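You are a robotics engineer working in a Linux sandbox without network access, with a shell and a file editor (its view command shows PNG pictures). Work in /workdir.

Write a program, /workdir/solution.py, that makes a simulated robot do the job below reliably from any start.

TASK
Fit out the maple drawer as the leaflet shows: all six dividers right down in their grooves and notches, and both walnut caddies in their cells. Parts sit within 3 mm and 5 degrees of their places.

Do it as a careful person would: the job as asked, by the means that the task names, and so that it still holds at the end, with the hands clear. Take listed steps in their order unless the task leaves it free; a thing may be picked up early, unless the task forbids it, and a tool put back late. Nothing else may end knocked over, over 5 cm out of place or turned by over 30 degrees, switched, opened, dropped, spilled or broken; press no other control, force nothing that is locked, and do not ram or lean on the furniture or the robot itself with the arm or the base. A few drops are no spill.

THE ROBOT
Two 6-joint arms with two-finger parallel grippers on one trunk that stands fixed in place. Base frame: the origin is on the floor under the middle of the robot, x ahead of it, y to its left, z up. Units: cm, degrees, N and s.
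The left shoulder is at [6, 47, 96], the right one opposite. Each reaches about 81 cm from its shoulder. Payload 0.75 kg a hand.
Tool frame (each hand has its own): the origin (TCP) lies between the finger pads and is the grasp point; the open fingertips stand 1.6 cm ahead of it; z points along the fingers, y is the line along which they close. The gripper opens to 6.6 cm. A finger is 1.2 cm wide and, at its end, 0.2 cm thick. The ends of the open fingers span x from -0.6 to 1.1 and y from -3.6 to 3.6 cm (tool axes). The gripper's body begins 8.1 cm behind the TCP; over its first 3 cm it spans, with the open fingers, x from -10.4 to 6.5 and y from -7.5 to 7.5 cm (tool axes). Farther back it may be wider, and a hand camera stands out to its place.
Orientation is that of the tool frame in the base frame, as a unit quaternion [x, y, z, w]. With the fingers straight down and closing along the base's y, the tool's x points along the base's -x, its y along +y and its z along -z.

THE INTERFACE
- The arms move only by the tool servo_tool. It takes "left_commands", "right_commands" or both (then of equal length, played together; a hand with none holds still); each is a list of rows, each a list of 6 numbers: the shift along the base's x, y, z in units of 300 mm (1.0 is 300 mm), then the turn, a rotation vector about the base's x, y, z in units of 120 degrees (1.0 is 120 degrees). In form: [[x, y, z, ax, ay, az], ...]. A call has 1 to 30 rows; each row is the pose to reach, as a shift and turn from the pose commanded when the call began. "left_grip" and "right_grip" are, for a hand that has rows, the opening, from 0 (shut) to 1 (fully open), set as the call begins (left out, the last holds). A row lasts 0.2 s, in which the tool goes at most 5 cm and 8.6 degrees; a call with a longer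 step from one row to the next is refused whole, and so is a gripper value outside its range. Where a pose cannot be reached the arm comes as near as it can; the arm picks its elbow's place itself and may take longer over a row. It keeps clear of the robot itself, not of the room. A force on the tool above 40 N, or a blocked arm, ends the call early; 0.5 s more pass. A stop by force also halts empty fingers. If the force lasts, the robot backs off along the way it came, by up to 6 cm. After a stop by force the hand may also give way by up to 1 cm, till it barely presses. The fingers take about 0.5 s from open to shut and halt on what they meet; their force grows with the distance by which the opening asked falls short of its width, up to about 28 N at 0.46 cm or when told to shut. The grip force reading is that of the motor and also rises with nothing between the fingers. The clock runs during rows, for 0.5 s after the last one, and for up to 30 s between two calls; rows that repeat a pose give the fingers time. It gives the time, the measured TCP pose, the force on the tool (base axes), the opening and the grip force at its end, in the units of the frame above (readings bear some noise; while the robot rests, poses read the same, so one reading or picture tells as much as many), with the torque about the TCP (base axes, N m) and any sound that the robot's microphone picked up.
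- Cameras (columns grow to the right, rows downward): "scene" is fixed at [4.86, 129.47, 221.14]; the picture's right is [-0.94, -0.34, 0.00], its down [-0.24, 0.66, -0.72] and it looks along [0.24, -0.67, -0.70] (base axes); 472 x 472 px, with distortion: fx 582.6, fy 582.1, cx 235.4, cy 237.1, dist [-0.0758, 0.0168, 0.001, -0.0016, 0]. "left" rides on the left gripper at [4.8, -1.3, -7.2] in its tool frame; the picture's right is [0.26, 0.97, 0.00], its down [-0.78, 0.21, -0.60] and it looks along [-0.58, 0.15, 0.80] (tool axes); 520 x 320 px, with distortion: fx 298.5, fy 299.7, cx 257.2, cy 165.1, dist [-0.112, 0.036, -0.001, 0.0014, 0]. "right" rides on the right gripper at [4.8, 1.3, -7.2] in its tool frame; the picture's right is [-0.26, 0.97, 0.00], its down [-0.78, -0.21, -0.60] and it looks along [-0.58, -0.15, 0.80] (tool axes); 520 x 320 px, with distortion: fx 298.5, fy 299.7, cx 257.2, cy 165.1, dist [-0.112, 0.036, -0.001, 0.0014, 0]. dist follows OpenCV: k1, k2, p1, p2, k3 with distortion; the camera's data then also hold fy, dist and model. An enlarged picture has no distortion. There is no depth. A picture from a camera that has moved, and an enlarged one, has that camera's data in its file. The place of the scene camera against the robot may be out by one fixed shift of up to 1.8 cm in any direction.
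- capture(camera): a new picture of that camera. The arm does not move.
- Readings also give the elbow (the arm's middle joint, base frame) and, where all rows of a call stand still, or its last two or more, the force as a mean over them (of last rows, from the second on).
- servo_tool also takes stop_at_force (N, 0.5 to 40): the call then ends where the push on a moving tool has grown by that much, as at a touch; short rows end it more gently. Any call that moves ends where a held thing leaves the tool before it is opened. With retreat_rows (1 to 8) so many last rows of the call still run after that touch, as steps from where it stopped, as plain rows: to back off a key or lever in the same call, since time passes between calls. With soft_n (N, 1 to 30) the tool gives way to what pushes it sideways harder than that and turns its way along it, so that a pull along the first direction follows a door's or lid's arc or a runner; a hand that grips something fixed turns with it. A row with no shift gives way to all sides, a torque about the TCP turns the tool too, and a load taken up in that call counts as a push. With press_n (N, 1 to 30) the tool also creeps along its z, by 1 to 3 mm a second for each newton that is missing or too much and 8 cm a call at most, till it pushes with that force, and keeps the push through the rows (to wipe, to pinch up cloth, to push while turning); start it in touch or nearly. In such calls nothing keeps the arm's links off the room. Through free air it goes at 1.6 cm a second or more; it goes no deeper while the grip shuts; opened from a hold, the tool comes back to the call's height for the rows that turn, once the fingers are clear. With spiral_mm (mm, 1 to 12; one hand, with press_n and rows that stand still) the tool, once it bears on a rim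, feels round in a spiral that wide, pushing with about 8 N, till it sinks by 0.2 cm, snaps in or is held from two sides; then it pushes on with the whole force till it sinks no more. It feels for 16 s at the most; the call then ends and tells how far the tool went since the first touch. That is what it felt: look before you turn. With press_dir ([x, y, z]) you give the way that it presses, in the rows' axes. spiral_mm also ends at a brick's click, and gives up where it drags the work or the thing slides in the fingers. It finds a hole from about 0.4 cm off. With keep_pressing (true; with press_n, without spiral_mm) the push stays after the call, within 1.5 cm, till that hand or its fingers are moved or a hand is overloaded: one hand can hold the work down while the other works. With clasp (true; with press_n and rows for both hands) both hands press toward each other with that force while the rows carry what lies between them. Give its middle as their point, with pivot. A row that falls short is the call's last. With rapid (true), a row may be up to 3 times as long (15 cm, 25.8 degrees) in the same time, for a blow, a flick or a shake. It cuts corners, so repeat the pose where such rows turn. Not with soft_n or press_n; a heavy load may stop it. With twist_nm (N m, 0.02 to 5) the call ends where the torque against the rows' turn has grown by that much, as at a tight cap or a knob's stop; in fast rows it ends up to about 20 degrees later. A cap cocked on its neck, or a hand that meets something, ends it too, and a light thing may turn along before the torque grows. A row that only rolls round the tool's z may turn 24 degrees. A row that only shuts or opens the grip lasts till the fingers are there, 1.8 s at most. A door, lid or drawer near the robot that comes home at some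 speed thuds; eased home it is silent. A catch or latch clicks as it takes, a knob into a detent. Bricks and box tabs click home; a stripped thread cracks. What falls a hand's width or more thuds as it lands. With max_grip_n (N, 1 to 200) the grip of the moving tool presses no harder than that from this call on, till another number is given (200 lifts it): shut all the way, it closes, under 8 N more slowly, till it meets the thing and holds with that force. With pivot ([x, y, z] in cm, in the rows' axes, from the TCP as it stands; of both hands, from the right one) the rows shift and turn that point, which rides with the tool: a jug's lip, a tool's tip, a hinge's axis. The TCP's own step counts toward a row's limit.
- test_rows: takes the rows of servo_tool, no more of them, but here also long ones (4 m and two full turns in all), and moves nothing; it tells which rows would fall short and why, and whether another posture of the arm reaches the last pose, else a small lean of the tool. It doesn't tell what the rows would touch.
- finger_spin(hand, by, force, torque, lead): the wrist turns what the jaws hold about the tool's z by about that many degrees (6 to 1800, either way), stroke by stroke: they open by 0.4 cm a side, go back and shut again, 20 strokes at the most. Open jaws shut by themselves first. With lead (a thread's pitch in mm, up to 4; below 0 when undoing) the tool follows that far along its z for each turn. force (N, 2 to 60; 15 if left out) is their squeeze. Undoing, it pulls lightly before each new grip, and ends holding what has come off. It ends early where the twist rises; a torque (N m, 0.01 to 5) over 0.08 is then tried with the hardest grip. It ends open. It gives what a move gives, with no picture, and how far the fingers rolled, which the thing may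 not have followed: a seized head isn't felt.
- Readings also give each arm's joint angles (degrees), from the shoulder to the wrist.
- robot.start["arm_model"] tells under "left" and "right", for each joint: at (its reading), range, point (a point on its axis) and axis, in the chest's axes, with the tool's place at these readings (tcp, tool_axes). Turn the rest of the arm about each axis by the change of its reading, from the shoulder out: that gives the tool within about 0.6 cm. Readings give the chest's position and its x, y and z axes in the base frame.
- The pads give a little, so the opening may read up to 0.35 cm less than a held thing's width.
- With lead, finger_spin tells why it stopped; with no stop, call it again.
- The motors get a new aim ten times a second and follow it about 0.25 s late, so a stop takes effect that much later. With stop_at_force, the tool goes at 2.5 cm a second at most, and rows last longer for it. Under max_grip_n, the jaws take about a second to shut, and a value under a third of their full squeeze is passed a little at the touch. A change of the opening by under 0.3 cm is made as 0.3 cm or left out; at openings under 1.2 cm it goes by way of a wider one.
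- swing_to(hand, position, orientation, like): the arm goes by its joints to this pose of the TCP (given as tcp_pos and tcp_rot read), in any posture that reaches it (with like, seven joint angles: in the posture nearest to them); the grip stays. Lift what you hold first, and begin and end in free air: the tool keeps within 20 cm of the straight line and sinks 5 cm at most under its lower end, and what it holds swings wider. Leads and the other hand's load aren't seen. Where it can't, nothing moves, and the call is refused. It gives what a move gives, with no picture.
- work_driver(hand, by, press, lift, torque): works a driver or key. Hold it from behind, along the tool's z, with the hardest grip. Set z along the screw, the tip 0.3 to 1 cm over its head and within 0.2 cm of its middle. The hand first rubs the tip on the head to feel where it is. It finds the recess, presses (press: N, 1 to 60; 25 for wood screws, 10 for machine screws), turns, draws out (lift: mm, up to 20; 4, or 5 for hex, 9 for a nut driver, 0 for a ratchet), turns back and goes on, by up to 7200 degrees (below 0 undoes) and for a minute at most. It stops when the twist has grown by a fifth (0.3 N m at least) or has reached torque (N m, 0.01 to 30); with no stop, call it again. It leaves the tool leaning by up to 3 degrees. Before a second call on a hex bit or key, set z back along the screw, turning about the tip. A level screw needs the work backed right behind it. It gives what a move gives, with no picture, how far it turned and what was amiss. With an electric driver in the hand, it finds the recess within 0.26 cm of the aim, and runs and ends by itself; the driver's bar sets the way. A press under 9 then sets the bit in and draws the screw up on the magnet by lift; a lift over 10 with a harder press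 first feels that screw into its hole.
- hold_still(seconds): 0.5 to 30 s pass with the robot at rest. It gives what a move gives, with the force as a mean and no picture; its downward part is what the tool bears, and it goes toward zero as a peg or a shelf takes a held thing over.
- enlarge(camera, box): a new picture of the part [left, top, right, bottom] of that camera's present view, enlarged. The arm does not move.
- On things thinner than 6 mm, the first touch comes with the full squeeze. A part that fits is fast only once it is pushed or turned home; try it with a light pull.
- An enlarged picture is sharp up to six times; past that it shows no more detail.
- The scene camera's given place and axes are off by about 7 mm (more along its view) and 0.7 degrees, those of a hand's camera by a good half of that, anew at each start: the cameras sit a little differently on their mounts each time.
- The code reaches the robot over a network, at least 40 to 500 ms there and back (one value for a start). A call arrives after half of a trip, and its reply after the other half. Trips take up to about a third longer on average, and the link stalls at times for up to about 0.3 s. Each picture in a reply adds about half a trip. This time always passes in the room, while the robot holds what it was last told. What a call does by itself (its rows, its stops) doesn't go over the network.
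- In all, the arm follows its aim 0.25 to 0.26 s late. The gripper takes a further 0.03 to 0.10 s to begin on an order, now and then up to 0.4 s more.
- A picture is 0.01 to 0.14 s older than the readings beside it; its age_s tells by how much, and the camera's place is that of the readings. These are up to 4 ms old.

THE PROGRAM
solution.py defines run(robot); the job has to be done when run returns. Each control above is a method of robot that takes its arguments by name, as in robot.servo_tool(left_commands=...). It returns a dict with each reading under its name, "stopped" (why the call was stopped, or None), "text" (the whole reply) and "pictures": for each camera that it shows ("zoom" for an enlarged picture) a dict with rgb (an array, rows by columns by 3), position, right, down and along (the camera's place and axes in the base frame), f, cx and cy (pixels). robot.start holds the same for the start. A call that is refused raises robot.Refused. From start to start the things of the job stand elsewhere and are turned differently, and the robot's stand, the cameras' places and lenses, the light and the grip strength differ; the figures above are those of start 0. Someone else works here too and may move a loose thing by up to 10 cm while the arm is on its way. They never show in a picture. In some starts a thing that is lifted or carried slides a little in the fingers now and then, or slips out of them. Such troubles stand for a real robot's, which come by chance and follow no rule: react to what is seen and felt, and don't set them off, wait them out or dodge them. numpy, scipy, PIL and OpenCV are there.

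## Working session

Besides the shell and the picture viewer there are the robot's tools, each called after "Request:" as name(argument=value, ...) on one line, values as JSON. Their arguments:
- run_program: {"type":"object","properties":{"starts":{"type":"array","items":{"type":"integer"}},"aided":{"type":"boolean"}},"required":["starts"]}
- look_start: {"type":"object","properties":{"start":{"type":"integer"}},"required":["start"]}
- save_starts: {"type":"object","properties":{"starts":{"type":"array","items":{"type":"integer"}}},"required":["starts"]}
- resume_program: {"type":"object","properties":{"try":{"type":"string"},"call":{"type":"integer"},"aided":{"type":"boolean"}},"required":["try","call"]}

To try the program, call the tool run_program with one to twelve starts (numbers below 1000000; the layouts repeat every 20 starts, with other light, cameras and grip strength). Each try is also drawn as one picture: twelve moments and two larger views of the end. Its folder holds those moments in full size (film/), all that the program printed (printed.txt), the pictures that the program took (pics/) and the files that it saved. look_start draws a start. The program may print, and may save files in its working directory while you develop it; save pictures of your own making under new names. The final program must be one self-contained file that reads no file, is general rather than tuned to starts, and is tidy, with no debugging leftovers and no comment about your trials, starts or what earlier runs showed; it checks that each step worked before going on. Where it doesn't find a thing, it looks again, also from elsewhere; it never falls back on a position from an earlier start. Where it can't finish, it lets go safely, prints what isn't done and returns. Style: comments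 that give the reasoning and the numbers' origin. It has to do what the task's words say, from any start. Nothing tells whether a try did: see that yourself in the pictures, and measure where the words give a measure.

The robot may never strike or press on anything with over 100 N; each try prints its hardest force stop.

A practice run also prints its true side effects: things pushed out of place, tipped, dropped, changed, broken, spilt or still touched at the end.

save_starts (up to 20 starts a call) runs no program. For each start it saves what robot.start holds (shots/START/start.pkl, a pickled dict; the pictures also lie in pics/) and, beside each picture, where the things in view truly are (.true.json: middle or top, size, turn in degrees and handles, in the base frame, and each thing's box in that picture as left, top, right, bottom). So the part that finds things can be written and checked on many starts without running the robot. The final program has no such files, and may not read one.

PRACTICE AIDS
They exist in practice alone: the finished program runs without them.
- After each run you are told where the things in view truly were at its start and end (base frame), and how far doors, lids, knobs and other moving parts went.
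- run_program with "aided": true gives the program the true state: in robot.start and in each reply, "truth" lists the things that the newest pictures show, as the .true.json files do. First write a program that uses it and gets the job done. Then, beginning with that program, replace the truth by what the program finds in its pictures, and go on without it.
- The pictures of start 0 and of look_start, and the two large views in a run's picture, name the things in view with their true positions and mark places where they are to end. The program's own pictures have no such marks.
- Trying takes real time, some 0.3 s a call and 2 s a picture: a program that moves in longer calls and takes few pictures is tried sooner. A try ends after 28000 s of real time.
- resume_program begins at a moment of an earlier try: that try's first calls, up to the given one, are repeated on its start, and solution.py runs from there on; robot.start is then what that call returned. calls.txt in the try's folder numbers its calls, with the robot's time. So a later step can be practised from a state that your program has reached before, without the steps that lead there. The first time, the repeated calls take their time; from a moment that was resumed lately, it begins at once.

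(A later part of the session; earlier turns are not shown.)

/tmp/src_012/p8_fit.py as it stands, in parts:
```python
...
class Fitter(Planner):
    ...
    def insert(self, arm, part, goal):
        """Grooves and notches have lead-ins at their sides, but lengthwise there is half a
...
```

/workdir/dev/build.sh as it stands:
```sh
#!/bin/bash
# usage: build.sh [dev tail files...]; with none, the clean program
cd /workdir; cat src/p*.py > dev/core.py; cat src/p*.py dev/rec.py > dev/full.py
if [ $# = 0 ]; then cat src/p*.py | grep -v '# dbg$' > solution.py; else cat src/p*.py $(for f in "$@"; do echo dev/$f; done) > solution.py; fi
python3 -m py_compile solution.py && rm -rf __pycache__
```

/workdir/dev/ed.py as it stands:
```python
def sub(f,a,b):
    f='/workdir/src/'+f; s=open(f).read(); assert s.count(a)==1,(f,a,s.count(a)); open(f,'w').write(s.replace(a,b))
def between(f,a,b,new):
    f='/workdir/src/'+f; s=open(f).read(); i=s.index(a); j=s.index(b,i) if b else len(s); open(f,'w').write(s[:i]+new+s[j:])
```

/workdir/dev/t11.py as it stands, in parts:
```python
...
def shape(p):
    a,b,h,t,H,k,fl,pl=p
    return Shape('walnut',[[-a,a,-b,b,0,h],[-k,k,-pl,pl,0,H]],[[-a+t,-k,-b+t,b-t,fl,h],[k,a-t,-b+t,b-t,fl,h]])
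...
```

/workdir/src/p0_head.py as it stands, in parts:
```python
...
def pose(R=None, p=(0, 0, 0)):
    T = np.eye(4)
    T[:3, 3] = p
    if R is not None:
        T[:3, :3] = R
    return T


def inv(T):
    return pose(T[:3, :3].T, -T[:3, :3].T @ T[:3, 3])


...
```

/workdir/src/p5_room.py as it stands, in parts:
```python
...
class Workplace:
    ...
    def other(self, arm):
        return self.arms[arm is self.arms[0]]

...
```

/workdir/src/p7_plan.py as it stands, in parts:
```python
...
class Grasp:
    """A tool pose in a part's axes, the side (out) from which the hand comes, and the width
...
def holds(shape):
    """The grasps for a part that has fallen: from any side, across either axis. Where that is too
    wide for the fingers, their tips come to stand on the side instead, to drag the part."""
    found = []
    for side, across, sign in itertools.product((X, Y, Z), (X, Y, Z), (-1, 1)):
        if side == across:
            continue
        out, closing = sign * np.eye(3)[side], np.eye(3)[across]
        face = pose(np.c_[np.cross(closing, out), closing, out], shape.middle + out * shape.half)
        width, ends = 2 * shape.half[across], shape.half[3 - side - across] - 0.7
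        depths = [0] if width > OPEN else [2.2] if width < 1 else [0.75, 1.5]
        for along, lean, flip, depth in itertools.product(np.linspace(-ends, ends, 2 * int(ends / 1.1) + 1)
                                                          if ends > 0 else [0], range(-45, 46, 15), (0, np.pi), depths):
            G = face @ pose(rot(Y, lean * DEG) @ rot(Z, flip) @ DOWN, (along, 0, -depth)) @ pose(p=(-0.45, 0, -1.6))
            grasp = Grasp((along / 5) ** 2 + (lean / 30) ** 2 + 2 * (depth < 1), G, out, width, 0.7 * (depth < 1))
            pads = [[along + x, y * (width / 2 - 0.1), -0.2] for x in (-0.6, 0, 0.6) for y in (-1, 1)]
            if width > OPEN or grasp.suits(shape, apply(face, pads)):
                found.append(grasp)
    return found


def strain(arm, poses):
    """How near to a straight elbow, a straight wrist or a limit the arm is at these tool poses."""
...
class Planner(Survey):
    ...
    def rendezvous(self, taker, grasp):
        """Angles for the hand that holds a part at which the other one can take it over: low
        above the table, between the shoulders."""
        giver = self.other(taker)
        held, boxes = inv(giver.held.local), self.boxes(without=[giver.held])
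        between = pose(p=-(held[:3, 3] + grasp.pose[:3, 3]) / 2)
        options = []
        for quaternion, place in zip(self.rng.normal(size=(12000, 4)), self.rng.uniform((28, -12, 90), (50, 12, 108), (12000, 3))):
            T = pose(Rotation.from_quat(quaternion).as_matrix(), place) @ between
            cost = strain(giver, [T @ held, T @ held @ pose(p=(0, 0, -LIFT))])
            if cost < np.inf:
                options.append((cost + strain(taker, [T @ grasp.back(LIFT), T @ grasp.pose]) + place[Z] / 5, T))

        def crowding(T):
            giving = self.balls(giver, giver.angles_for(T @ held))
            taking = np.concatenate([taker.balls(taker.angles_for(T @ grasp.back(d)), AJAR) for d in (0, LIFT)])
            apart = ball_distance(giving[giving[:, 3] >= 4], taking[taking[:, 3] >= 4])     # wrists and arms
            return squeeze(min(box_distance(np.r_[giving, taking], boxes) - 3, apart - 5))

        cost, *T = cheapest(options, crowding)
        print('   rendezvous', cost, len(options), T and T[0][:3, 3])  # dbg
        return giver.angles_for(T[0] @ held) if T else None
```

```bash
        if route:
            pts=np.concatenate([np.linspace(a,b,30) for a,b in zip([arm.q]+route,route)]); share=R.choice([0,R.random(),R.random(),R.random()])
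            k=int(share*(len(pts)-1)); print('PRACTICE DROP at',round(share,2))
            if k>2: arm.travel([route[j] for j in range(k//30)]+[pts[k]])
            nxt=pts[min(k+6,len(pts)-1)] if k>2 else arm.q
            T=arm.links.forward(arm.aim)[0]; aims=np.linspace(arm.aim,nxt+arm.lag(nxt,0),6)[1:]; arm.goal=nxt
            arm.send(aims,**{f'{arm.name}_grip':R.choice([0.2,0.3,0.5])}); arm.grip(0); arm.check_grip()
    return _bring(self,arm,above,place)
def recognise(self,part,near,views):
    DEV['r']=DEV.get('r',0)+1
    Saver(open(f"rec_{DEV['r']}.pkl",'wb')).dump(((self,part,near,views,truth_all(self.robot)),0,self.robot.start))
    _rec(self,part,near,views); print('   truth',truth_of(self.robot,part.name,apply(part.pose(),part.shape.middle)),'rec',DEV['r'],'drawer',self.drawer.pose()[:3,3])
def truth_all(robot): return [c[2]['truth'] for c in robot.calls[-8:] if c[2].get('truth')]
Handler.bring=bring; Survey.recognise=recognise
def main(robot):
    seed=int(1000*abs(robot.start['pictures']['scene']['position'][0]))+int(robot.start['pictures']['scene']['f']*100)
    DEV['rng']=random.Random(seed); DEV['dropped']=set(); DEV['which']=WHICH
    w=Fitter(robot); w.find_kit(); print('kit',unstep(w.board.pose()))
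    for a in w.arms: w.calibrate(a)
    w.locate(*w.caddies)
    goals=places()
    for k in range(8):
        checkpoint(w,k)
        if k==6: w.parts[6:]=sorted(w.caddies,key=lambda c:w.plan(c,goals[6])[0])
        w.fit_in(w.parts[k],goals[k])
    for a in w.arms: w.go(a,w.home(a))
WHICH=range(8)
EOF
dev/build.sh rec.py e8.py; cd dev; cat > t30.py <<'EOF'
from t25 import *
import collections
def up(w):
    w.misses=collections.Counter()
    for a in w.arms: a.width=0.6
    return w
if __name__=='__main__':
  for n,s in SHAPES.items():
    if n not in ('board','drawer'):
        t=time.time(); print(n,len(pinches(s)),collections.Counter((tuple(g.out.astype(int)),round(g.width,1)) for g in holds(s)).values(),round(time.time()-t,1))
  G=places()
  def flat(x,y,z,yaw,roll=90): return pose(rot(Z,yaw*DEG),(x,y,z))@pose(rot(X,roll*DEG))@pose(p=(0,0,-2.5))
  for run,k,P in [('014_start31',0,None),('014_start20',0,None),('014_start20',4,None),('014_start20',6,None),('014_start31',0,flat(0,0,0.9,60)),('014_start31',0,flat(0,25.5,1.5,0)),('014_start20',2,flat(0,-19.3,1.5,0)),('014_start20',3,flat(0,-10,6.7,10)),('014_start31',4,flat(0,-36,1.5,20)),('014_start31',5,flat(3,-8,5.9,20,-90)),('014_start31',6,pose(rot(Y,np.pi/2),(0,36,2.8)))]:
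    w=up(load(f'../runs/{run}/state_{k}.pkl')); part=w.parts[k]
    if P is not None: part.reset(w.drawer,P,spread(.1,1))
    for step_ in range(3):
        t=time.time(); c,*m=w.plan(part,G[k])
        if not m: print(run,k,'none'); break
        arm,g,place=m; print(run,k,f'{c:.1f}',arm.name,g.pose[:3,3],g.pose[:3,2],g.width,None if place is None else place[:3,3],f'{time.time()-t:.1f}s')
        if w.other(arm).held:
            t=time.time(); q=w.rendezvous(arm,g); print('      ',q/DEG,f'{time.time()-t:.1f}s'); w.other(arm).held=None
        if g.width>OPEN: part.reset(w.drawer,place,spread(.1,1)); continue
        if place is not None: break
        part.reset(arm.tool,inv(g.pose),np.zeros(6)); arm.held=part; arm.width=g.width
EOF
python3 t30.py
```

```text
two-notch divider 758 dict_values([42, 42, 42, 42, 584, 584, 14, 14, 306, 262]) 0.4
four-notch divider 524 dict_values([42, 42, 42, 42, 532, 532, 14, 14, 306, 238]) 0.4
cross divider 943 dict_values([42, 42, 42, 42, 464, 464, 14, 14, 208, 244]) 0.4
short divider 366 dict_values([42, 42, 42, 42, 140, 140, 14, 14, 70, 98]) 0.2
caddy 86 dict_values([42, 42, 124, 124, 84, 84, 84, 84, 196, 196, 42, 42]) 0.2
014_start31 0 1.7 left [1.86 0.   3.83] [-0.42  0.   -0.91] 0.6 [6.1 0.  0.6] 0.2s
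014_start20 0 12.0 left [-9.44  0.    4.26] [ 0.64  0.   -0.77] 0.6 [6.1 0.  0.6] 3.0s
014_start20 4 11.2 right [0.39 0.   3.9 ] [-0.26  0.   -0.97] 0.6 [-8.2  0.   0.6] 1.2s
014_start20 6 9.6 left [-0.39  0.    4.77] [ 0.42  0.   -0.91] 0.8 [-4.1  5.1  5.6] 4.3s
014_start31 0 5.1 right [2.75 1.15 2.5 ] [ 0. -1.  0.] 5.0 None 4.5s
014_start31 0 1.2 left [-1.89  0.    4.17] [ 0.42  0.   -0.91] 0.6 [6.1 0.  0.6] 0.1s
   rendezvous 19.252632595760335 3404 [37.53  1.83 89.17]
       [ 42.03  47.9   59.1   44.31  86.69 121.73] 0.8s
014_start31 0 6.0 left [0.   1.9  2.95] [ 0. -1.  0.] 31.3 [ 0.  31.   1.5] 8.4s
014_start31 0 3.1 left [3.9  1.15 2.5 ] [ 0. -1.  0.] 5.0 None 4.5s
014_start31 0 0.1 right [-0.35  0.    4.03] [ 0.09  0.   -1.  ] 0.6 [6.1 0.  0.6] 0.1s
   rendezvous 18.84224751228055 3325 [ 32.74 -11.66  89.18]
       [ 63.18  48.26  46.65  -3.89  59.39 122.24] 0.7s
014_start20 2 7.3 right [0.   1.9  3.85] [ 0. -1.  0.] 25.3 [ -0.  -19.8   1.5] 9.3s
014_start20 2 4.9 right [1.65 1.15 2.5 ] [ 0. -1.  0.] 5.0 None 5.8s
014_start20 2 3.1 left [-6.36  0.    4.07] [ 0.17  0.   -0.98] 0.6 [0.  5.1 0.6] 0.2s
   rendezvous 18.921316152036376 3315 [ 32.57 -11.41  86.76]
       [ 32.48  24.85 107.68  60.31  69.83 120.35] 0.7s
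014_start20 3 9.0 right [0.02 0.46 2.5 ] [ 0.26 -0.97  0.  ] 5.0 None 1.2s
014_start20 3 0.4 left [-12.05   0.     2.95] [1. 0. 0.] 0.6 None 0.3s
   rendezvous 19.87139844505419 3309 [ 46.01 -12.81  94.16]
       [30.19 29.54 74.09 27.39 77.16 67.42] 0.8s
014_start20 3 0.4 right [-0.36  0.    4.1 ] [ 0.26  0.   -0.97] 0.6 [ 0.  -5.1  0.6] 0.1s
   rendezvous 19.580287727587752 3186 [26.68  0.15 86.31]
       [ 41.68  24.1   86.06  47.21  73.13 -74.16] 0.8s
014_start31 4 4.5 right [-3.9   1.15  2.5 ] [ 0. -1.  0.] 5.0 None 4.8s
014_start31 4 0.2 left [0.35 0.   4.03] [-0.09  0.   -1.  ] 0.6 [-7.6 10.2  0.6] 0.1s
   rendezvous 18.92719605323771 3393 [24.62  3.14 90.15]
       [ 67.37  28.14  79.03  -8.6   59.19 -48.27] 0.8s
014_start31 5 21.5 right [-4.33 -0.46  2.5 ] [0.26 0.97 0.  ] 5.0 None 3.8s
014_start31 5 6.8 left [0.36 0.   4.1 ] [-0.26  0.   -0.97] 0.6 [1.  0.  0.6] 2.1s
   rendezvous 18.628621554972153 3318 [44.2  -8.75 88.23]
       [ 27.36  31.98  96.06  61.54  66.64 -61.92] 0.8s
014_start31 6 0.7 left [-2.9 -4.4  2.3] [1. 0. 0.] 4.6 None 7.2s
014_start31 6 0.1 right [0.35 0.   4.63] [-0.09  0.   -1.  ] 0.8 [  9.35 -10.35   0.6 ] 0.1s
   rendezvous 19.435743035865347 3336 [34.89 -4.51 88.91]
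       [ 72.23  42.57  56.48 -24.19  62.84 -55.52] 0.8s
```

```bash
cd /workdir; cat > /tmp/ed3.py <<'EOF'
import sys; sys.path.insert(0,'/workdir/dev')
from ed import *
sub('p7_plan.py',"""            grasp = Grasp((along / 5) ** 2 + (lean / 30) ** 2 + 2 * (depth < 1), G, out, width, 0.7 * (depth < 1))
""","""            cost = (np.hypot(along, shape.half[side] - depth) / 5) ** 2 + (lean / 30) ** 2 + 2 * (depth < 1)
            grasp = Grasp(cost, G, out, width, give=0.7 * (depth < 1))
""")
between('p7_plan.py','        """Angles for the hand that holds a part at which','            cost = strain(giver,','''        """Angles for the hand that holds a part at which the other one can take it over: low
        above the drawer, so that it would not fall far."""
        giver = self.other(taker)
        held, boxes = inv(giver.held.local), self.boxes(without=[giver.held])
        K, centred, options = self.drawer.pose(), pose(p=-giver.held.shape.middle), []
        for _ in range(12000):
            place = self.rng.uniform((-8, -10, 13), (6, 10, 32))
            T = K @ pose(Rotation.from_quat(self.rng.normal(size=4)).as_matrix(), place) @ centred
''')
EOF
python3 /tmp/ed3.py; dev/build.sh rec.py e8.py
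```

```text
(no output)
```

Request:
run_program(starts=[41,44], aided=true)

```text
start 41: the program crashed; ended at 0 s after 0 calls; force stops 0; side effects: none; picture: runs/015_start41/film.png
truly, at the start (base frame, cm): four-notch divider middle [41.5, 21.0, 77.7], turned 0.0 degrees; long two-notch divider middle [41.5, 26.5, 77.7], turned 0.0 degrees; cross divider middle [41.5, -24.0, 77.7], turned 0.0 degrees; short divider middle [41.5, -35.0, 77.7], turned 0.0 degrees; walnut caddy middle [33.3, 36.6, 78.0], turned 150.0 degrees; cross divider middle [41.5, -29.5, 77.7], turned 0.0 degrees; short divider middle [41.5, -40.5, 77.7], turned 0.0 degrees; walnut caddy middle [57.2, 36.0, 78.0], turned -149.0 degrees; maple drawer middle [41.5, -1.5, 78.4], turned -90.0 degrees; drawer kit board middle [41.5, -1.5, 75.2], turned -90.0 degrees
truly, at the end (base frame, cm): four-notch divider middle [41.5, 21.0, 77.7], turned 0.0 degrees; long two-notch divider middle [41.5, 26.5, 77.7], turned 0.0 degrees; cross divider middle [41.5, -24.0, 77.7], turned 0.0 degrees; short divider middle [41.5, -35.0, 77.7], turned 0.0 degrees; walnut caddy middle [33.3, 36.6, 78.0], turned 150.0 degrees; cross divider middle [41.5, -29.5, 77.7], turned 0.0 degrees; short divider middle [41.5, -40.5, 77.7], turned 0.0 degrees; walnut caddy middle [57.2, 36.0, 78.0], turned -149.0 degrees; maple drawer middle [41.5, -1.5, 78.4], turned -90.0 degrees; drawer kit board middle [41.5, -1.5, 75.2], turned -90.0 degrees
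Traceback (most recent call last):
KeyError: 'run'

start 44: the program crashed; ended at 0 s after 0 calls; force stops 0; side effects: none; picture: runs/015_start44/film.png
truly, at the start (base frame, cm): four-notch divider middle [36.5, 21.0, 77.7], turned 0.0 degrees; long two-notch divider middle [36.5, 26.5, 77.7], turned 0.0 degrees; cross divider middle [36.5, -24.0, 77.7], turned 0.0 degrees; short divider middle [36.5, -35.0, 77.7], turned 0.0 degrees; walnut caddy middle [39.0, 34.2, 78.0], turned -43.0 degrees; cross divider middle [36.5, -29.5, 77.7], turned 0.0 degrees; short divider middle [36.5, -40.5, 77.7], turned 0.0 degrees; walnut caddy middle [50.7, 34.8, 78.0], turned 121.0 degrees; maple drawer middle [36.5, -1.5, 78.4], turned -90.0 degrees; drawer kit board middle [36.5, -1.5, 75.2], turned -90.0 degrees
truly, at the end (base frame, cm): four-notch divider middle [36.5, 21.0, 77.7], turned 0.0 degrees; long two-notch divider middle [36.5, 26.5, 77.7], turned 0.0 degrees; cross divider middle [36.5, -24.0, 77.7], turned 0.0 degrees; short divider middle [36.5, -35.0, 77.7], turned 0.0 degrees; walnut caddy middle [39.0, 34.2, 78.0], turned -43.0 degrees; cross divider middle [36.5, -29.5, 77.7], turned 0.0 degrees; short divider middle [36.5, -40.5, 77.7], turned 0.0 degrees; walnut caddy middle [50.7, 34.8, 78.0], turned 121.0 degrees; maple drawer middle [36.5, -1.5, 78.4], turned -90.0 degrees; drawer kit board middle [36.5, -1.5, 75.2], turned -90.0 degrees
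Traceback (most recent call last):
KeyError: 'run'
```

```bash
cd /workdir; sed -n '/^def run/,/finally/p' dev/e6.py >> dev/e8.py; tail -8 dev/e8.py; dev/build.sh rec.py e8.py; python3 -m pyflakes solution.py 2>/dev/null | head
```

```text
    for a in w.arms: w.go(a,w.home(a))
WHICH=range(8)
def run(robot):
    rec=Recorder(robot)
    try: main(rec)
    except Trouble as t:
        import traceback; traceback.print_exc(); print('TROUBLE',t)
    finally: rec.save()
```

Request:
run_program(starts=[41,44], aided=true)

```text
start 41: the program ran to its end; ended at 2180 s after 956 calls; force stops 0; side effects: none; picture: runs/016_start41/film.png
truly, at the start (base frame, cm): four-notch divider middle [41.5, 21.0, 77.7], turned 0.0 degrees; long two-notch divider middle [41.5, 26.5, 77.7], turned 0.0 degrees; cross divider middle [41.5, -24.0, 77.7], turned 0.0 degrees; short divider middle [41.5, -35.0, 77.7], turned 0.0 degrees; walnut caddy middle [33.3, 36.6, 78.0], turned 150.0 degrees; cross divider middle [41.5, -29.5, 77.7], turned 0.0 degrees; short divider middle [41.5, -40.5, 77.7], turned 0.0 degrees; walnut caddy middle [57.2, 36.0, 78.0], turned -149.0 degrees; maple drawer middle [41.5, -1.5, 78.4], turned -90.0 degrees; drawer kit board middle [41.5, -1.5, 75.2], turned -90.0 degrees
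truly, at the end (base frame, cm): four-notch divider middle [37.4, -1.4, 78.3], turned 90.0 degrees; long two-notch divider middle [47.7, -1.4, 78.3], turned 90.0 degrees; cross divider middle [41.6, 3.6, 78.3], turned 0.0 degrees; short divider middle [44.3, -2.7, 79.2], turned -31.0 degrees; walnut caddy middle [33.3, 36.6, 78.0], turned 150.0 degrees; cross divider middle [41.6, -6.6, 78.3], turned 0.0 degrees; short divider middle [41.5, -40.5, 77.7], turned 0.0 degrees; walnut caddy middle [57.2, 36.0, 78.0], turned -149.0 degrees; maple drawer middle [41.5, -1.4, 78.4], turned -90.0 degrees; drawer kit board middle [41.5, -1.5, 75.2], turned -90.0 degrees; drawer leaflet middle [76.2, -0.2, 87.3], turned -72.0 degrees
.2s
  look 465 call 949 scene f1024 blur 0 dra:0.85/23 cad:0.76/81 cad:0.81/27 two!:0.39/33 fou:0.64/25 cro:0.60/33 cro:0.65/58 0.4s
   colour 88 [44.52 -5.26 79.95] [-78.96 -30.94 -30.84]
   colour 82 [44.48 -5.21 80.15] [103.07 -32.13 -31.21]
   colour 81 [44.52 -5.18 80.27] [-79.14 -33.97 -31.35]
   colour 82 [44.49 -5.23 80.23] [-77.41 -32.6  -32.37]
   edges 24 3 of 3 [44.46 -5.21 80.07] xyz [ 98.12 -34.53 -30.74] [23. 19. 19. 21. 24. 22. 23. 19. 23. 21. 19. 21. 23. 23. 19. 21. 23. 21. 22. 23. 23.]
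   truth [44.3, -2.7, 79.2] -31.0 82 [75.8, 82.7] rec 54 drawer [41.65 -3.89 75.93]
Trying again: no hand gets at the short divider.
  look 466 call 951 left f273 blur 1 dra:0.77/26 two:0.64/66 fou:0.66/76 cro:0.63/50 cro:0.69/65 0.2s
  look 467 call 953 right f273 blur 1 dra:0.72/22 cad:0.75/61 two!:0.44/54 fou:0.68/58 cro:0.63/43 cro:0.68/59 0.4s
  look 468 call 954 scene f1018 blur 0 dra:0.82/24 cad:0.81/105 cad:0.83/34 two:0.60/14 fou:0.54/28 cro!:0.43/13 cro:0.65/57 0.4s
   colour 79 [44.47 -5.36 80.25] [-73.55 -32.23 -34.76]
   colour 72 [44.5  -5.24 80.63] [-76.77 -34.43 -32.85]
   colour 77 [44.38 -5.17 80.44] [-75.66 -35.99 -34.44]
   colour 74 [44.41 -5.23 80.54] [100.56 -34.83 -32.11]
   edges 20 2 of 3 [44.46 -5.26 79.85] xyz [ 97.39 -33.2  -31.14] [17. 18. 14. 15. 17. 20.  9. 14. 17. 19. 16. 16. 19. 18. 15. 17. 19. 20. 19. 20. 18.]
   truth [44.3, -2.7, 79.2] -31.0 82 [75.8, 82.7] rec 55 drawer [41.62 -3.9  75.94]
  look 469 call 956 left f273 blur 1 dra:0.78/27 cad:0.81/40 two:0.69/63 fou:0.66/53 cro:0.66/55 cro:0.69/42 0.2s
   colour 92 [44.66 -5.59 79.82] [-69.86 -24.5  -35.8 ]
   colour 92 [44.47 -5.32 80.32] [105.23 -31.75 -33.07]
   colour 92 [44.41 -5.25 80.15] [-74.8  -34.01 -34.47]
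   colour 93 [44.5  -5.35 80.12] [-76.77 -31.31 -33.79]
   edges 27 3 of 4 [44.45 -5.25 79.84] xyz [ 97.63 -33.08 -30.94] [25. 21. 10. 18. 25. 23. 17. 16. 23. 27. 13. 19. 26. 24. 14. 18. 25. 26. 25. 25. 25.]
   truth [44.3, -2.7, 79.2] -31.0 82 [75.8, 82.7] rec 56 drawer [41.62 -3.91 75.94]
Trying again: no hand gets at the short divider.
Traceback (most recent call last):
  File "solution.py", line 1931, in run
    try: main(rec)
         ~~~~^^^^^
  File "solution.py", line 1926, in main
    w.fit_in(w.parts[k],goals[k])
    ~~~~~~~~^^^^^^^^^^^^^^^^^^^^^
  File "solution.py", line 1821, in fit_in
    raise Trouble(f'the {part.name} is not in its place')
<run_path>.Trouble: the short divider is not in its place
TROUBLE the short divider is not in its place

start 44: the program ran to its end; ended at 2151 s after 1354 calls; force stops 0; side effects: none; picture: runs/016_start44/film.png
truly, at the start (base frame, cm): four-notch divider middle [36.5, 21.0, 77.7], turned 0.0 degrees; long two-notch divider middle [36.5, 26.5, 77.7], turned 0.0 degrees; cross divider middle [36.5, -24.0, 77.7], turned 0.0 degrees; short divider middle [36.5, -35.0, 77.7], turned 0.0 degrees; walnut caddy middle [39.0, 34.2, 78.0], turned -43.0 degrees; cross divider middle [36.5, -29.5, 77.7], turned 0.0 degrees; short divider middle [36.5, -40.5, 77.7], turned 0.0 degrees; walnut caddy middle [50.7, 34.8, 78.0], turned 121.0 degrees; maple drawer middle [36.5, -1.5, 78.4], turned -90.0 degrees; drawer kit board middle [36.5, -1.5, 75.2], turned -90.0 degrees
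truly, at the end (base frame, cm): four-notch divider middle [32.4, -1.5, 78.3], turned -90.0 degrees; long two-notch divider middle [42.6, -1.5, 78.3], turned 90.0 degrees; cross divider middle [36.4, 3.6, 83.5], turned -1.0 degrees; short divider middle [36.5, -35.0, 77.7], turned 0.0 degrees; walnut caddy middle [39.0, 34.2, 78.0], turned -43.0 degrees; cross divider middle [36.5, -29.5, 77.7], turned 0.0 degrees; short divider middle [36.5, -40.5, 77.7], turned 0.0 degrees; walnut caddy middle [50.7, 34.8, 78.0], turned 121.0 degrees; maple drawer middle [36.5, -1.5, 78.4], turned -90.0 degrees; drawer kit board middle [36.5, -1.5, 75.2], turned -90.0 degrees; drawer leaflet middle [71.3, -11.5, 87.3], turned -69.0 degrees
124 fou:0.70/71 0.2s
   colour 168 [36.19  5.38 83.85] [ 1.39 -0.81 -1.36]
   colour 168 [36.18  5.09 85.04] [ 1.34  1.12 -1.42]
   colour 167 [36.33  5.11 84.96] [ 3.67  2.23 -0.65]
   colour 165 [36.22  5.1  84.97] [ 3.77  1.92 -0.84]
   edges 77 3 of 4 [36.23  5.06 85.07] xyz [ 2.49  2.81 -0.91] [73. 66. 54. 61. 74. 63. 55. 59. 76. 63. 56. 57. 77. 62. 55. 58. 76. 77. 77. 77. 64.]
   truth [36.4, 3.6, 83.5] -1.0 3 [80.3, 86.6] rec 20 drawer [36.41 -0.07 76.72]
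cross divider cost 0.2 left [1.14 0.   4.07] [ 0.17  0.   -0.98] 0.6 [0.  5.1 0.6] 1329
  look 703 call 1331 left f273 blur 1 dra:0.63/12 cad:0.77/36 cad:0.72/34 two:0.72/104 cro:0.81/78 0.4s
  look 704 call 1333 left f273 blur 1 dra:0.56/15 cad:0.79/13 cad!:0.80/7 two:0.66/86 cro:0.78/69 0.4s
   opening 2.6 [-0.98 -0.25 11.36  1.14  0.54  0.82]
Trying again: the fingers missed the cross divider.
  look 705 call 1341 left f273 blur 1 dra:0.60/12 cro:0.86/17 cad:0.83/26 two:0.66/48 fou:0.71/68 0.2s
  look 706 call 1343 right f273 blur 1 dra:0.52/31 cad:0.78/25 cad:0.76/74 two:0.63/76 fou:0.57/98 0.2s
  look 707 call 1344 scene f1356 blur 0 dra:0.84/8 cro:0.84/54 cad:0.76/105 cad:0.73/100 two:0.66/17 fou:0.65/37 0.2s
   colour 97 [37.4   8.25 81.96] [-1.73  4.04 -0.03]
   colour 102 [36.17  5.05 85.18] [ 0.83  3.2  -0.9 ]
   colour 101 [36.22  5.11 85.14] [ 1.71  3.15 -0.99]
   colour 100 [36.22  5.08 85.16] [ 1.01  3.43 -0.75]
   edges 42 3 of 3 [36.31  5.05 85.09] xyz [ 2.8   2.92 -0.74] [-58. -71. -82. -81.  42.  27.  30.  33.  42.  28.  30.  33.  42.  29.  32.  31.  42.  42.  42.  34.  34.]
   truth [36.4, 3.6, 83.5] -1.0 3 [80.3, 86.6] rec 21 drawer [36.47 -0.07 76.72]
cross divider cost 0.2 left [-0.36  0.    4.07] [ 0.17  0.   -0.98] 0.6 [0.  5.1 0.6] 1344
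  look 708 call 1346 left f273 blur 1 dra:0.72/10 cad:0.77/42 cad:0.69/24 two:0.72/113 cro:0.77/59 0.4s
  look 709 call 1348 left f273 blur 1 dra:0.74/13 cad:0.67/12 cad!:0.42/2 two:0.64/75 fou:0.72/21 cro:0.81/73 0.4s
   opening 2.6 [ 0.81  0.26 12.09  1.05  0.55  0.81]
Trying again: the fingers missed the cross divider.
Traceback (most recent call last):
  File "solution.py", line 1931, in run
    try: main(rec)
         ~~~~^^^^^
  File "solution.py", line 1926, in main
    w.fit_in(w.parts[k],goals[k])
    ~~~~~~~~^^^^^^^^^^^^^^^^^^^^^
  File "solution.py", line 1821, in fit_in
    raise Trouble(f'the {part.name} is not in its place')
<run_path>.Trouble: the cross divider is not in its place
TROUBLE the cross divider is not in its place
```

```bash
cd /workdir; for s in 41 44; do echo == $s; grep -v '^  look' runs/016_start$s/printed.txt | grep -v '^@\|^   colour' | sed 's/\] \[ *-\?[0-9]*\. .*$/]/' | cut -c1-170 | head -100; done
```

```text
== 41
kit [41.21 -2.13 75.18 -0.    0.   -0.02]
   edges 111 3 of 3 [33.95 36.36 77.45] xyz [  -0.17   -0.12 -120.07]
   truth [33.3, 36.6, 78.0] 150.0 0 [75.2, 80.8] rec 1 drawer [41.6  -1.92 75.18]
   edges 118 3 of 3 [57.91 35.39 77.46] xyz [ -0.32   0.1  120.38]
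   truth [57.2, 36.0, 78.0] -149.0 0 [75.2, 80.8] rec 2 drawer [41.6  -1.92 75.18]
checkpoint 0 at call 59
two-notch divider cost 1.4 left [1.86 0.   3.83] [-0.42  0.   -0.91] 0.6 [6.1 0.  0.6] 59
   opening 0.51 [ 0.84 -0.41  0.24 -0.17 -0.05 -0.1 ]
PRACTICE DROP at 0
Trying again: the two-notch divider has left the fingers.
   edges 113 3 of 3 [41.88 26.1  77.68] xyz [-0.56 -0.01 -0.78]
   truth [41.4, 26.5, 77.7] 0.0 0 [75.2, 80.2] rec 3 drawer [41.61 -1.9  75.19]
two-notch divider cost 1.4 left [1.86 0.   3.83] [-0.42  0.   -0.91] 0.6 [6.1 0.  0.6] 80
   opening 0.51 [ 0.97 -0.88  0.99 -0.08 -0.21  0.1 ]
   left at [ 0.05  0.14  0.07 -0.11 -0.51 -0.06]
checkpoint 1 at call 128
four-notch divider cost 0.1 left [-0.35  0.    4.03] [ 0.09  0.   -1.  ] 0.6 [-4.1  0.   0.6] 128
   opening 0.51 [ 0.85 -0.08  1.1   0.01 -0.05 -0.07]
PRACTICE DROP at 0.84
Trying again: the four-notch divider has left the fingers.
   edges 85 3 of 3 [36.51  0.55 79.06] xyz [-91.99 -11.2  108.54]
   truth [36.3, 0.7, 79.2] -71.0 94 [75.8, 82.6] rec 4 drawer [41.64 -1.74 75.16]
four-notch divider cost 0.6 right [ 2.75 -0.4   2.5 ]
   opening 4.68 [-0.02 -0.33 -3.23 -0.26  0.04 -0.15]
four-notch divider cost 0.4 left [-1.85  0.    4.03] [ 0.09  0.   -1.  ] 0.6 [-4.1  0.   0.6] 166
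   rendezvous 3.6156044178356055 3587 [41.24 -9.8  88.25]
   opening 0.51 [ 1.17 -0.21  0.54 -0.04 -0.16 -0.16]
   left at [-0.05  0.44 -0.2   0.25  0.37 -0.17]
checkpoint 2 at call 218
cross divider cost 2.5 right [-0.37  0.    4.14] [ 0.34  0.   -0.94] 0.6 [0.  5.1 0.6] 218
   opening 0.51 [ 0.43 -0.16  1.44 -0.1  -0.19 -0.01]
PRACTICE DROP at 0.47
   TEXT right_joint angles: [48.2, 28.4, 0.0, 84.1, -19.2, 54.5, 61.0]
right_elbow: [19.01, -32.41, 119.48]
right hand out of reach, approached as far as the arm can: row 7 (row 7: the arm would meet the other arm; short by 0.3 cm and 0.0 degrees)
right joints allow a turn about the tool's z of: [110.0, -70.0]
chest position: [0.0, 0.0, 96.0]
chest axes: [[1.0, 0.0, 0.0], [0.0, 1.0, 0.0], [0.0, 0.0, 1.0]]
   TEXT right_joint angles: [48.3, 28.5, 0.0, 83.8, -19.4, 54.8, 61.1]
right_elbow: [19.01, -32.41, 119.48]
right hand out of reach, approached as far as the arm can: row 1 (row 1: the arm would meet the other arm; short by 1.2 cm and 0.0 degrees)
right joints allow a turn about the tool's z of: [110.0, -70.0]
chest position: [0.0, 0.0, 96.0]
chest axes: [[1.0, 0.0, 0.0], [0.0, 1.0, 0.0], [0.0, 0.0, 1.0]]
Trying again: the cross divider has left the fingers.
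   TEXT right_joint angles: [48.3, 28.6, 0.0, 83.7, -19.2, 54.9, 61.1]
right_elbow: [19.01, -32.41, 119.48]
right hand out of reach, approached as far as the arm can: row 1 (row 1: the arm would meet the other arm; short by 0.5 cm and 1.0 degrees)
right joints allow a turn about the tool's z of: [110.0, -70.0]
chest position: [0.0, 0.0, 96.0]
chest axes: [[1.0, 0.0, 0.0], [0.0, 1.0, 0.0], [0.0, 0.0, 1.0]]
   edges 104 3 of 3 [ 43.8  -11.76  83.36] xyz [-9.98 -4.54 -3.25]
   truth [43.8, -11.6, 83.3] -3.0 11 [79.8, 86.8] rec 5 drawer [41.6  -1.69 75.23]
cross divider cost 1.3 right [-0.36  0.    3.83] [ 0.42  0.   -0.91] 0.6 [0.  5.1 0.6] 241
   opening 2.61 [ -0.51   5.79 -32.07  -0.38  -0.16   0.08]
Trying again: the fingers missed the cross divider.
   edges 90 3 of 3 [ 42.68 -11.49  82.29] xyz [ -0.82 -14.1    3.42]
   truth [42.7, -11.3, 82.2] 4.0 14 [76.8, 87.7] rec 6 drawer [41.64 -1.69 75.23]
cross divider cost 1.5 right [-0.38  0.    3.86] [ 0.34  0.   -0.94] 0.6 [0.  5.1 0.6] 257
   opening 2.61 [  0.47   0.91 -29.69  -0.79  -0.22  -0.62]
Trying again: the fingers missed the cross divider.
   edges 108 3 of 3 [ 42.72 -11.51  82.31] xyz [ -0.88 -13.94   3.61]
   truth [42.7, -11.3, 82.2] 4.0 14 [76.8, 87.7] rec 7 drawer [41.66 -1.72 75.24]
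cross divider cost 1.6 right [0.36 0.   4.17] [ 0.42  0.   -0.91] 0.6 [0.  5.1 0.6] 272
Trying again: the cross divider is not where it was.
   edges 99 3 of 3 [ 42.75 -11.54  82.32] xyz [ -1.08 -13.85   3.65]
   truth [42.7, -11.3, 82.2] 4.0 14 [76.8, 87.7] rec 8 drawer [41.69 -1.74 75.24]
cross divider cost 1.6 right [0.36 0.   4.17] [ 0.42  0.   -0.91] 0.6 [0.  5.1 0.6] 283
   opening 2.61 [  2.58  -0.24 -22.72   0.04  -0.41  -0.6 ]
Trying again: the fingers missed the cross divider.
   edges 79 3 of 3 [ 42.81 -11.53  82.31] xyz [ -0.84 -13.96   3.53]
   truth [42.7, -11.3, 82.2] 4.0 14 [76.8, 87.7] rec 9 drawer [41.75 -1.74 75.24]
cross divider cost 1.6 right [-0.39  0.    4.17] [ 0.42  0.   -0.91] 0.6 [0.  5.1 0.6] 298
   opening 2.61 [  2.51  -0.87 -19.27  -0.18  -0.43  -0.83]
Trying again: the fingers missed the cross divider.
   edges 131 3 of 3 [ 42.82 -11.55  82.32] xyz [ -1.28 -14.01   3.36]
   truth [42.7, -11.3, 82.2] 4.0 14 [76.8, 87.7] rec 10 drawer [41.77 -1.75 75.25]
cross divider cost 1.6 right [0.39 0.   3.83] [ 0.42  0.   -0.91] 0.6 [0.  5.1 0.6] 313
   opening 2.61 [  4.19   2.57 -12.4   -0.39  -1.19  -1.25]
Trying again: the fingers missed the cross divider.
   edges 122 3 of 3 [ 42.83 -11.55  82.32] xyz [ -1.03 -13.83   3.52]
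   truth [42.7, -11.3, 82.2] 4.0 14 [76.8, 87.7] rec 11 drawer [41.77 -1.76 75.25]
cross divider cost 1.7 right [-0.37  0.    4.14] [ 0.34  0.   -0.94] 0.6 [0.  5.1 0.6] 329
   opening 2.61 [  2.29   2.4  -10.2    0.82  -0.46  -0.3 ]
Trying again: the fingers missed the cross divider.
   edges 110 3 of 3 [ 42.84 -11.58  82.33] xyz [ -1.06 -13.83   3.54]
   truth [42.7, -11.3, 82.2] 4.0 14 [76.8, 87.7] rec 12 drawer [41.8  -1.77 75.25]
cross divider cost 1.8 right [-1.13  0.    3.86] [ 0.34  0.   -0.94] 0.6 [0.  5.1 0.6] 345
   opening 2.61 [ 3.21 -1.42 -8.05 -0.17 -0.64 -1.56]
Trying again: the fingers missed the cross divider.
   edges 103 3 of 3 [ 42.86 -11.59  82.33] xyz [ -0.84 -13.91   3.57]
   truth [42.7, -11.3, 82.2] 4.0 14 [76.8, 87.7] rec 13 drawer [41.81 -1.79 75.25]
cross divider cost 1.9 right [0.35 0.   4.2 ] [ 0.5   0.   -0.87] 0.6 [0.  5.1 0.6] 361
   opening 0.51 [ 5.2   0.26 -0.87  0.92 -0.85 -1.51]
   left at [ 0.86  0.14  0.53 -0.17  0.09 -0.01]
checkpoint 3 at call 536
cross divider cost 0.0 right [0.4 0.  4. ]
   opening 2.61 [ 3.63  6.96 -8.61  1.02  0.18  1.37]
Trying again: the fingers missed the cross divider.
   edges 116 3 of 3 [ 41.77 -29.55  77.77] xyz [-7.68  0.1  -0.29]
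== 44
kit [39.29 -0.18 75.11  0.   -0.   -0.01]
   edges 109 3 of 3 [39.38 34.49 77.43] xyz [ 0.06 -0.09 46.97]
   truth [39.0, 34.2, 78.0] -43.0 0 [75.2, 80.8] rec 1 drawer [36.8  -1.24 75.11]
   edges -41 2 of 3 [51.31 35.12 77.22] xyz [-174.5    58.85 -145.29]
   truth [50.7, 34.8, 78.0] 121.0 0 [75.2, 80.8] rec 2 drawer [36.8  -1.24 75.11]
   edges 99 4 of 4 [51.02 35.06 77.45] xyz [ 0.39  0.77 31.16]
   truth [50.7, 34.8, 78.0] 121.0 0 [75.2, 80.8] rec 3 drawer [36.8  -1.24 75.12]
checkpoint 0 at call 51
two-notch divider cost 0.9 left [1.14 0.   3.9 ] [-0.26  0.   -0.97] 0.6 [6.1 0.  0.6] 51
   opening 0.53 [ 1.27 -0.43  0.94 -0.32 -0.33 -0.28]
PRACTICE DROP at 0.29
Trying again: the two-notch divider has left the fingers.
   edges 100 3 of 3 [36.46 26.8  77.62] xyz [-0.36  0.03 -0.09]
   truth [36.1, 26.5, 77.7] 0.0 0 [75.2, 80.2] rec 4 drawer [36.82 -1.21 75.1 ]
two-notch divider cost 0.9 left [1.14 0.   3.9 ] [-0.26  0.   -0.97] 0.6 [6.1 0.  0.6] 72
   opening 0.53 [ 0.38 -0.29  1.11 -0.14 -0.07  0.01]
   left at [ 0.44 -0.39 -0.21 -0.06 -0.42  0.03]
checkpoint 1 at call 141
four-notch divider cost 0.0 left [0.4 0.  4. ]
   opening 0.53 [ 1.34 -0.14  0.44  0.13 -0.12 -0.04]
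PRACTICE DROP at 0.88
Trying again: the four-notch divider has left the fingers.
   TEXT 447, 0.852, -0.095, 0.255]
right_force: [0.2, 0.3, 0.8]
right_wrist_torque: [-0.02, -0.01, 0.03]
right_opening: 6.6
right_gripper_force: 0.0
right_joint angles: [78.2, 9.1, 0.0, 91.0, -31.4, 71.5, 30.7]
right_elbow: [8.21, -36.59, 124.69]
left joints allow a turn about the tool's z of: [0.0, -200.0]
chest position: [0.01, -0.01, 96.0]
chest axes: [[1.0, 0.0, 0.0], [0.0, 1.0, 0.0], [0.0, 0.0, 1.0]]
   edges 106 3 of 3 [34.6   0.67 81.23] xyz [ -3.07 -11.54 104.32]
   truth [34.4, 0.4, 81.3] -76.0 12 [75.8, 86.9] rec 5 drawer [36.68 -1.17 75.1 ]
four-notch divider cost 0.0 right [0.4 0.  4. ]
   opening 0.53 [ 1.1  -0.41 -1.37 -0.06 -0.25  0.09]
   left at [ 0.04  0.52  0.41 -0.08 -0.01 -0.07]
checkpoint 2 at call 210
cross divider cost 0.8 right [-0.36  0.    4.07] [ 0.17  0.   -0.98] 0.6 [0.  5.1 0.6] 210
   opening 0.53 [ 0.15 -0.47  1.05 -0.04 -0.04 -0.04]
The right arm stopped: stopped in row 6 (right hand): the held thing left the tool; the commanded pose is now the measured one
Trying again: the cross divider has left the fingers.
   edges 85 3 of 3 [ 36.68 -23.7   77.61] xyz [0.07 0.09 0.4 ]
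   truth [36.4, -24.0, 77.7] 0.0 0 [75.2, 80.2] rec 6 drawer [36.62 -1.13 75.06]
cross divider cost 0.8 right [-0.36  0.    4.07] [ 0.17  0.   -0.98] 0.6 [0.  5.1 0.6] 230
   opening 0.51 [ 2.15  1.16  1.12  0.31 -0.43  0.24]
PRACTICE DROP at 0.24
Trying again: the cross divider has left the fingers.
   edges 126 3 of 3 [ 38.68 -21.12  76.29] xyz [80.4   0.12 -0.42]
   truth [38.4, -21.5, 76.5] -1.0 82 [75.8, 77.2] rec 7 drawer [36.6  -1.13 75.07]
cross divider cost 13.1 right [0.   1.9  3.85]
   edges 134 3 of 3 [ 41.21 -20.7   76.39] xyz [81.87  0.33  0.08]
   truth [40.9, -21.0, 76.4] -1.0 82 [75.8, 77.1] rec 8 drawer [36.61 -1.12 75.07]
cross divider cost 10.6 right [11.5   1.15  2.5 ]
   opening 4.91 [-0.04 -0.64  0.77  0.04 -0.06 -0.19]
cross divider cost 0.0 left [0.4 0.  4. ]
   rendezvous 3.514938274764346 3371 [37.81 -3.89 86.98]
   opening 2.6 [  1.64  -0.93 -36.47  -0.1   -0.38   0.12]
Trying again: the fingers missed the cross divider.
cross divider cost 0.0 left [0.4  0.   3.97] [-0.09  0.   -1.  ] 0.6 [0.  5.1 0.6] 302
   rendezvous 3.289950489441951 3247 [ 30.48 -10.15  87.33]
   opening 2.6 [  0.59  -0.53 -31.39  -0.4   -0.35  -0.41]
Trying again: the fingers missed the cross divider.
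cross divider cost 0.0 left [1.15 0.   4.  ]
   rendezvous 3.420153216973797 3156 [41.01  3.15 86.42]
   opening 2.6 [  0.51  -2.44 -25.53  -0.59  -0.37  -0.38]
Trying again: the fingers missed the cross divider.
cross divider cost 0.0 left [-0.35  0.    4.  ]
   rendezvous 3.3945987807608615 3075 [38.02 -2.04 86.38]
   opening 2.6 [ -0.47  -4.74 -17.56  -1.39  -0.39  -0.83]
Trying again: the fingers missed the cross divider.
cross divider cost 0.0 left [0.4  0.   4.03] [ 0.09  0.   -1.  ] 0.6 [0.  5.1 0.6] 353
   rendezvous 3.5261618991718082 3084 [40.29  1.78 86.17]
   opening 2.6 [  3.47  -4.2  -11.17  -1.36  -0.92  -0.13]
Trying again: the fingers missed the cross divider.
cross divider cost 0.1 left [1.15 0.   3.97] [-0.09  0.   -1.  ] 0.6 [0.  5.1 0.6] 370
   rendezvous 3.547358611618478 3120 [34.33 -8.94 86.68]
   opening 0.53 [-1.79 -1.94 -2.23 -1.91  0.31 -0.92]
Trying again: the left arm does not reach.
   edges 85 3 of 3 [36.64  3.28 82.97] xyz [-0.05 -5.21 -2.05]
   truth [36.3, 3.1, 83.0] -3.0 5 [79.3, 86.6] rec 9 drawer [36.87 -1.23 75.11]
cross divider cost 0.1 left [1.15 0.   3.97] [-0.09  0.   -1.  ] 0.6 [0.  5.1 0.6] 499
   opening 2.6 [ 4.13 -7.43 -2.96 -1.05 -0.2  -0.25]
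Trying again: the fingers missed the cross divider.
   edges 94 3 of 3 [36.69  3.27 82.97] xyz [ 0.77 -5.15 -2.  ]
   truth [36.3, 3.0, 83.0] -3.0 5 [79.3, 86.6] rec 10 drawer [36.9  -1.22 75.12]
cross divider cost 0.1 left [-0.35  0.    3.97] [-0.09  0.   -1.  ] 0.6 [0.  5.1 0.6] 514
   opening 0.55 [ 4.77 -4.11 -1.83 -0.25 -0.25 -0.08]
Trying again: the cross divider does not go in.
   edges 78 3 of 3 [36.61  3.82 82.47] xyz [ 0.1  -5.48  0.87]
   truth [36.4, 3.6, 82.3] 0.0 6 [78.6, 86.0] rec 11 drawer [36.8  -1.23 75.26]
cross divider cost 0.1 left [-0.35  0.    3.97] [-0.09  0.   -1.  ] 0.6 [0.  5.1 0.6] 731
   opening 0.53 [ 1.68 -1.39 -1.27  0.34  0.2   0.92]
Trying again: the cross divider does not go in.
   edges 57 3 of 3 [36.5   4.22 82.32] xyz [ 0.2  -3.5   0.38]
   truth [36.4, 3.7, 81.5] 0.0 3 [78.3, 84.8] rec 12 drawer [36.63 -0.88 75.9 ]
cross divider cost 0.1 left [-0.35  0.    3.97] [-0.09  0.   -1.  ] 0.6 [0.  5.1 0.6] 960
   opening 0.51 [ 2.64 -1.38 -0.49  0.38  0.31  0.6 ]
The left arm stopped: stopped in row 8 (left hand): the force on the tool changed by as much as was asked; the commanded pose now lies on the row's line, as far along as 
Trying again: the left arm does not reach.
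```

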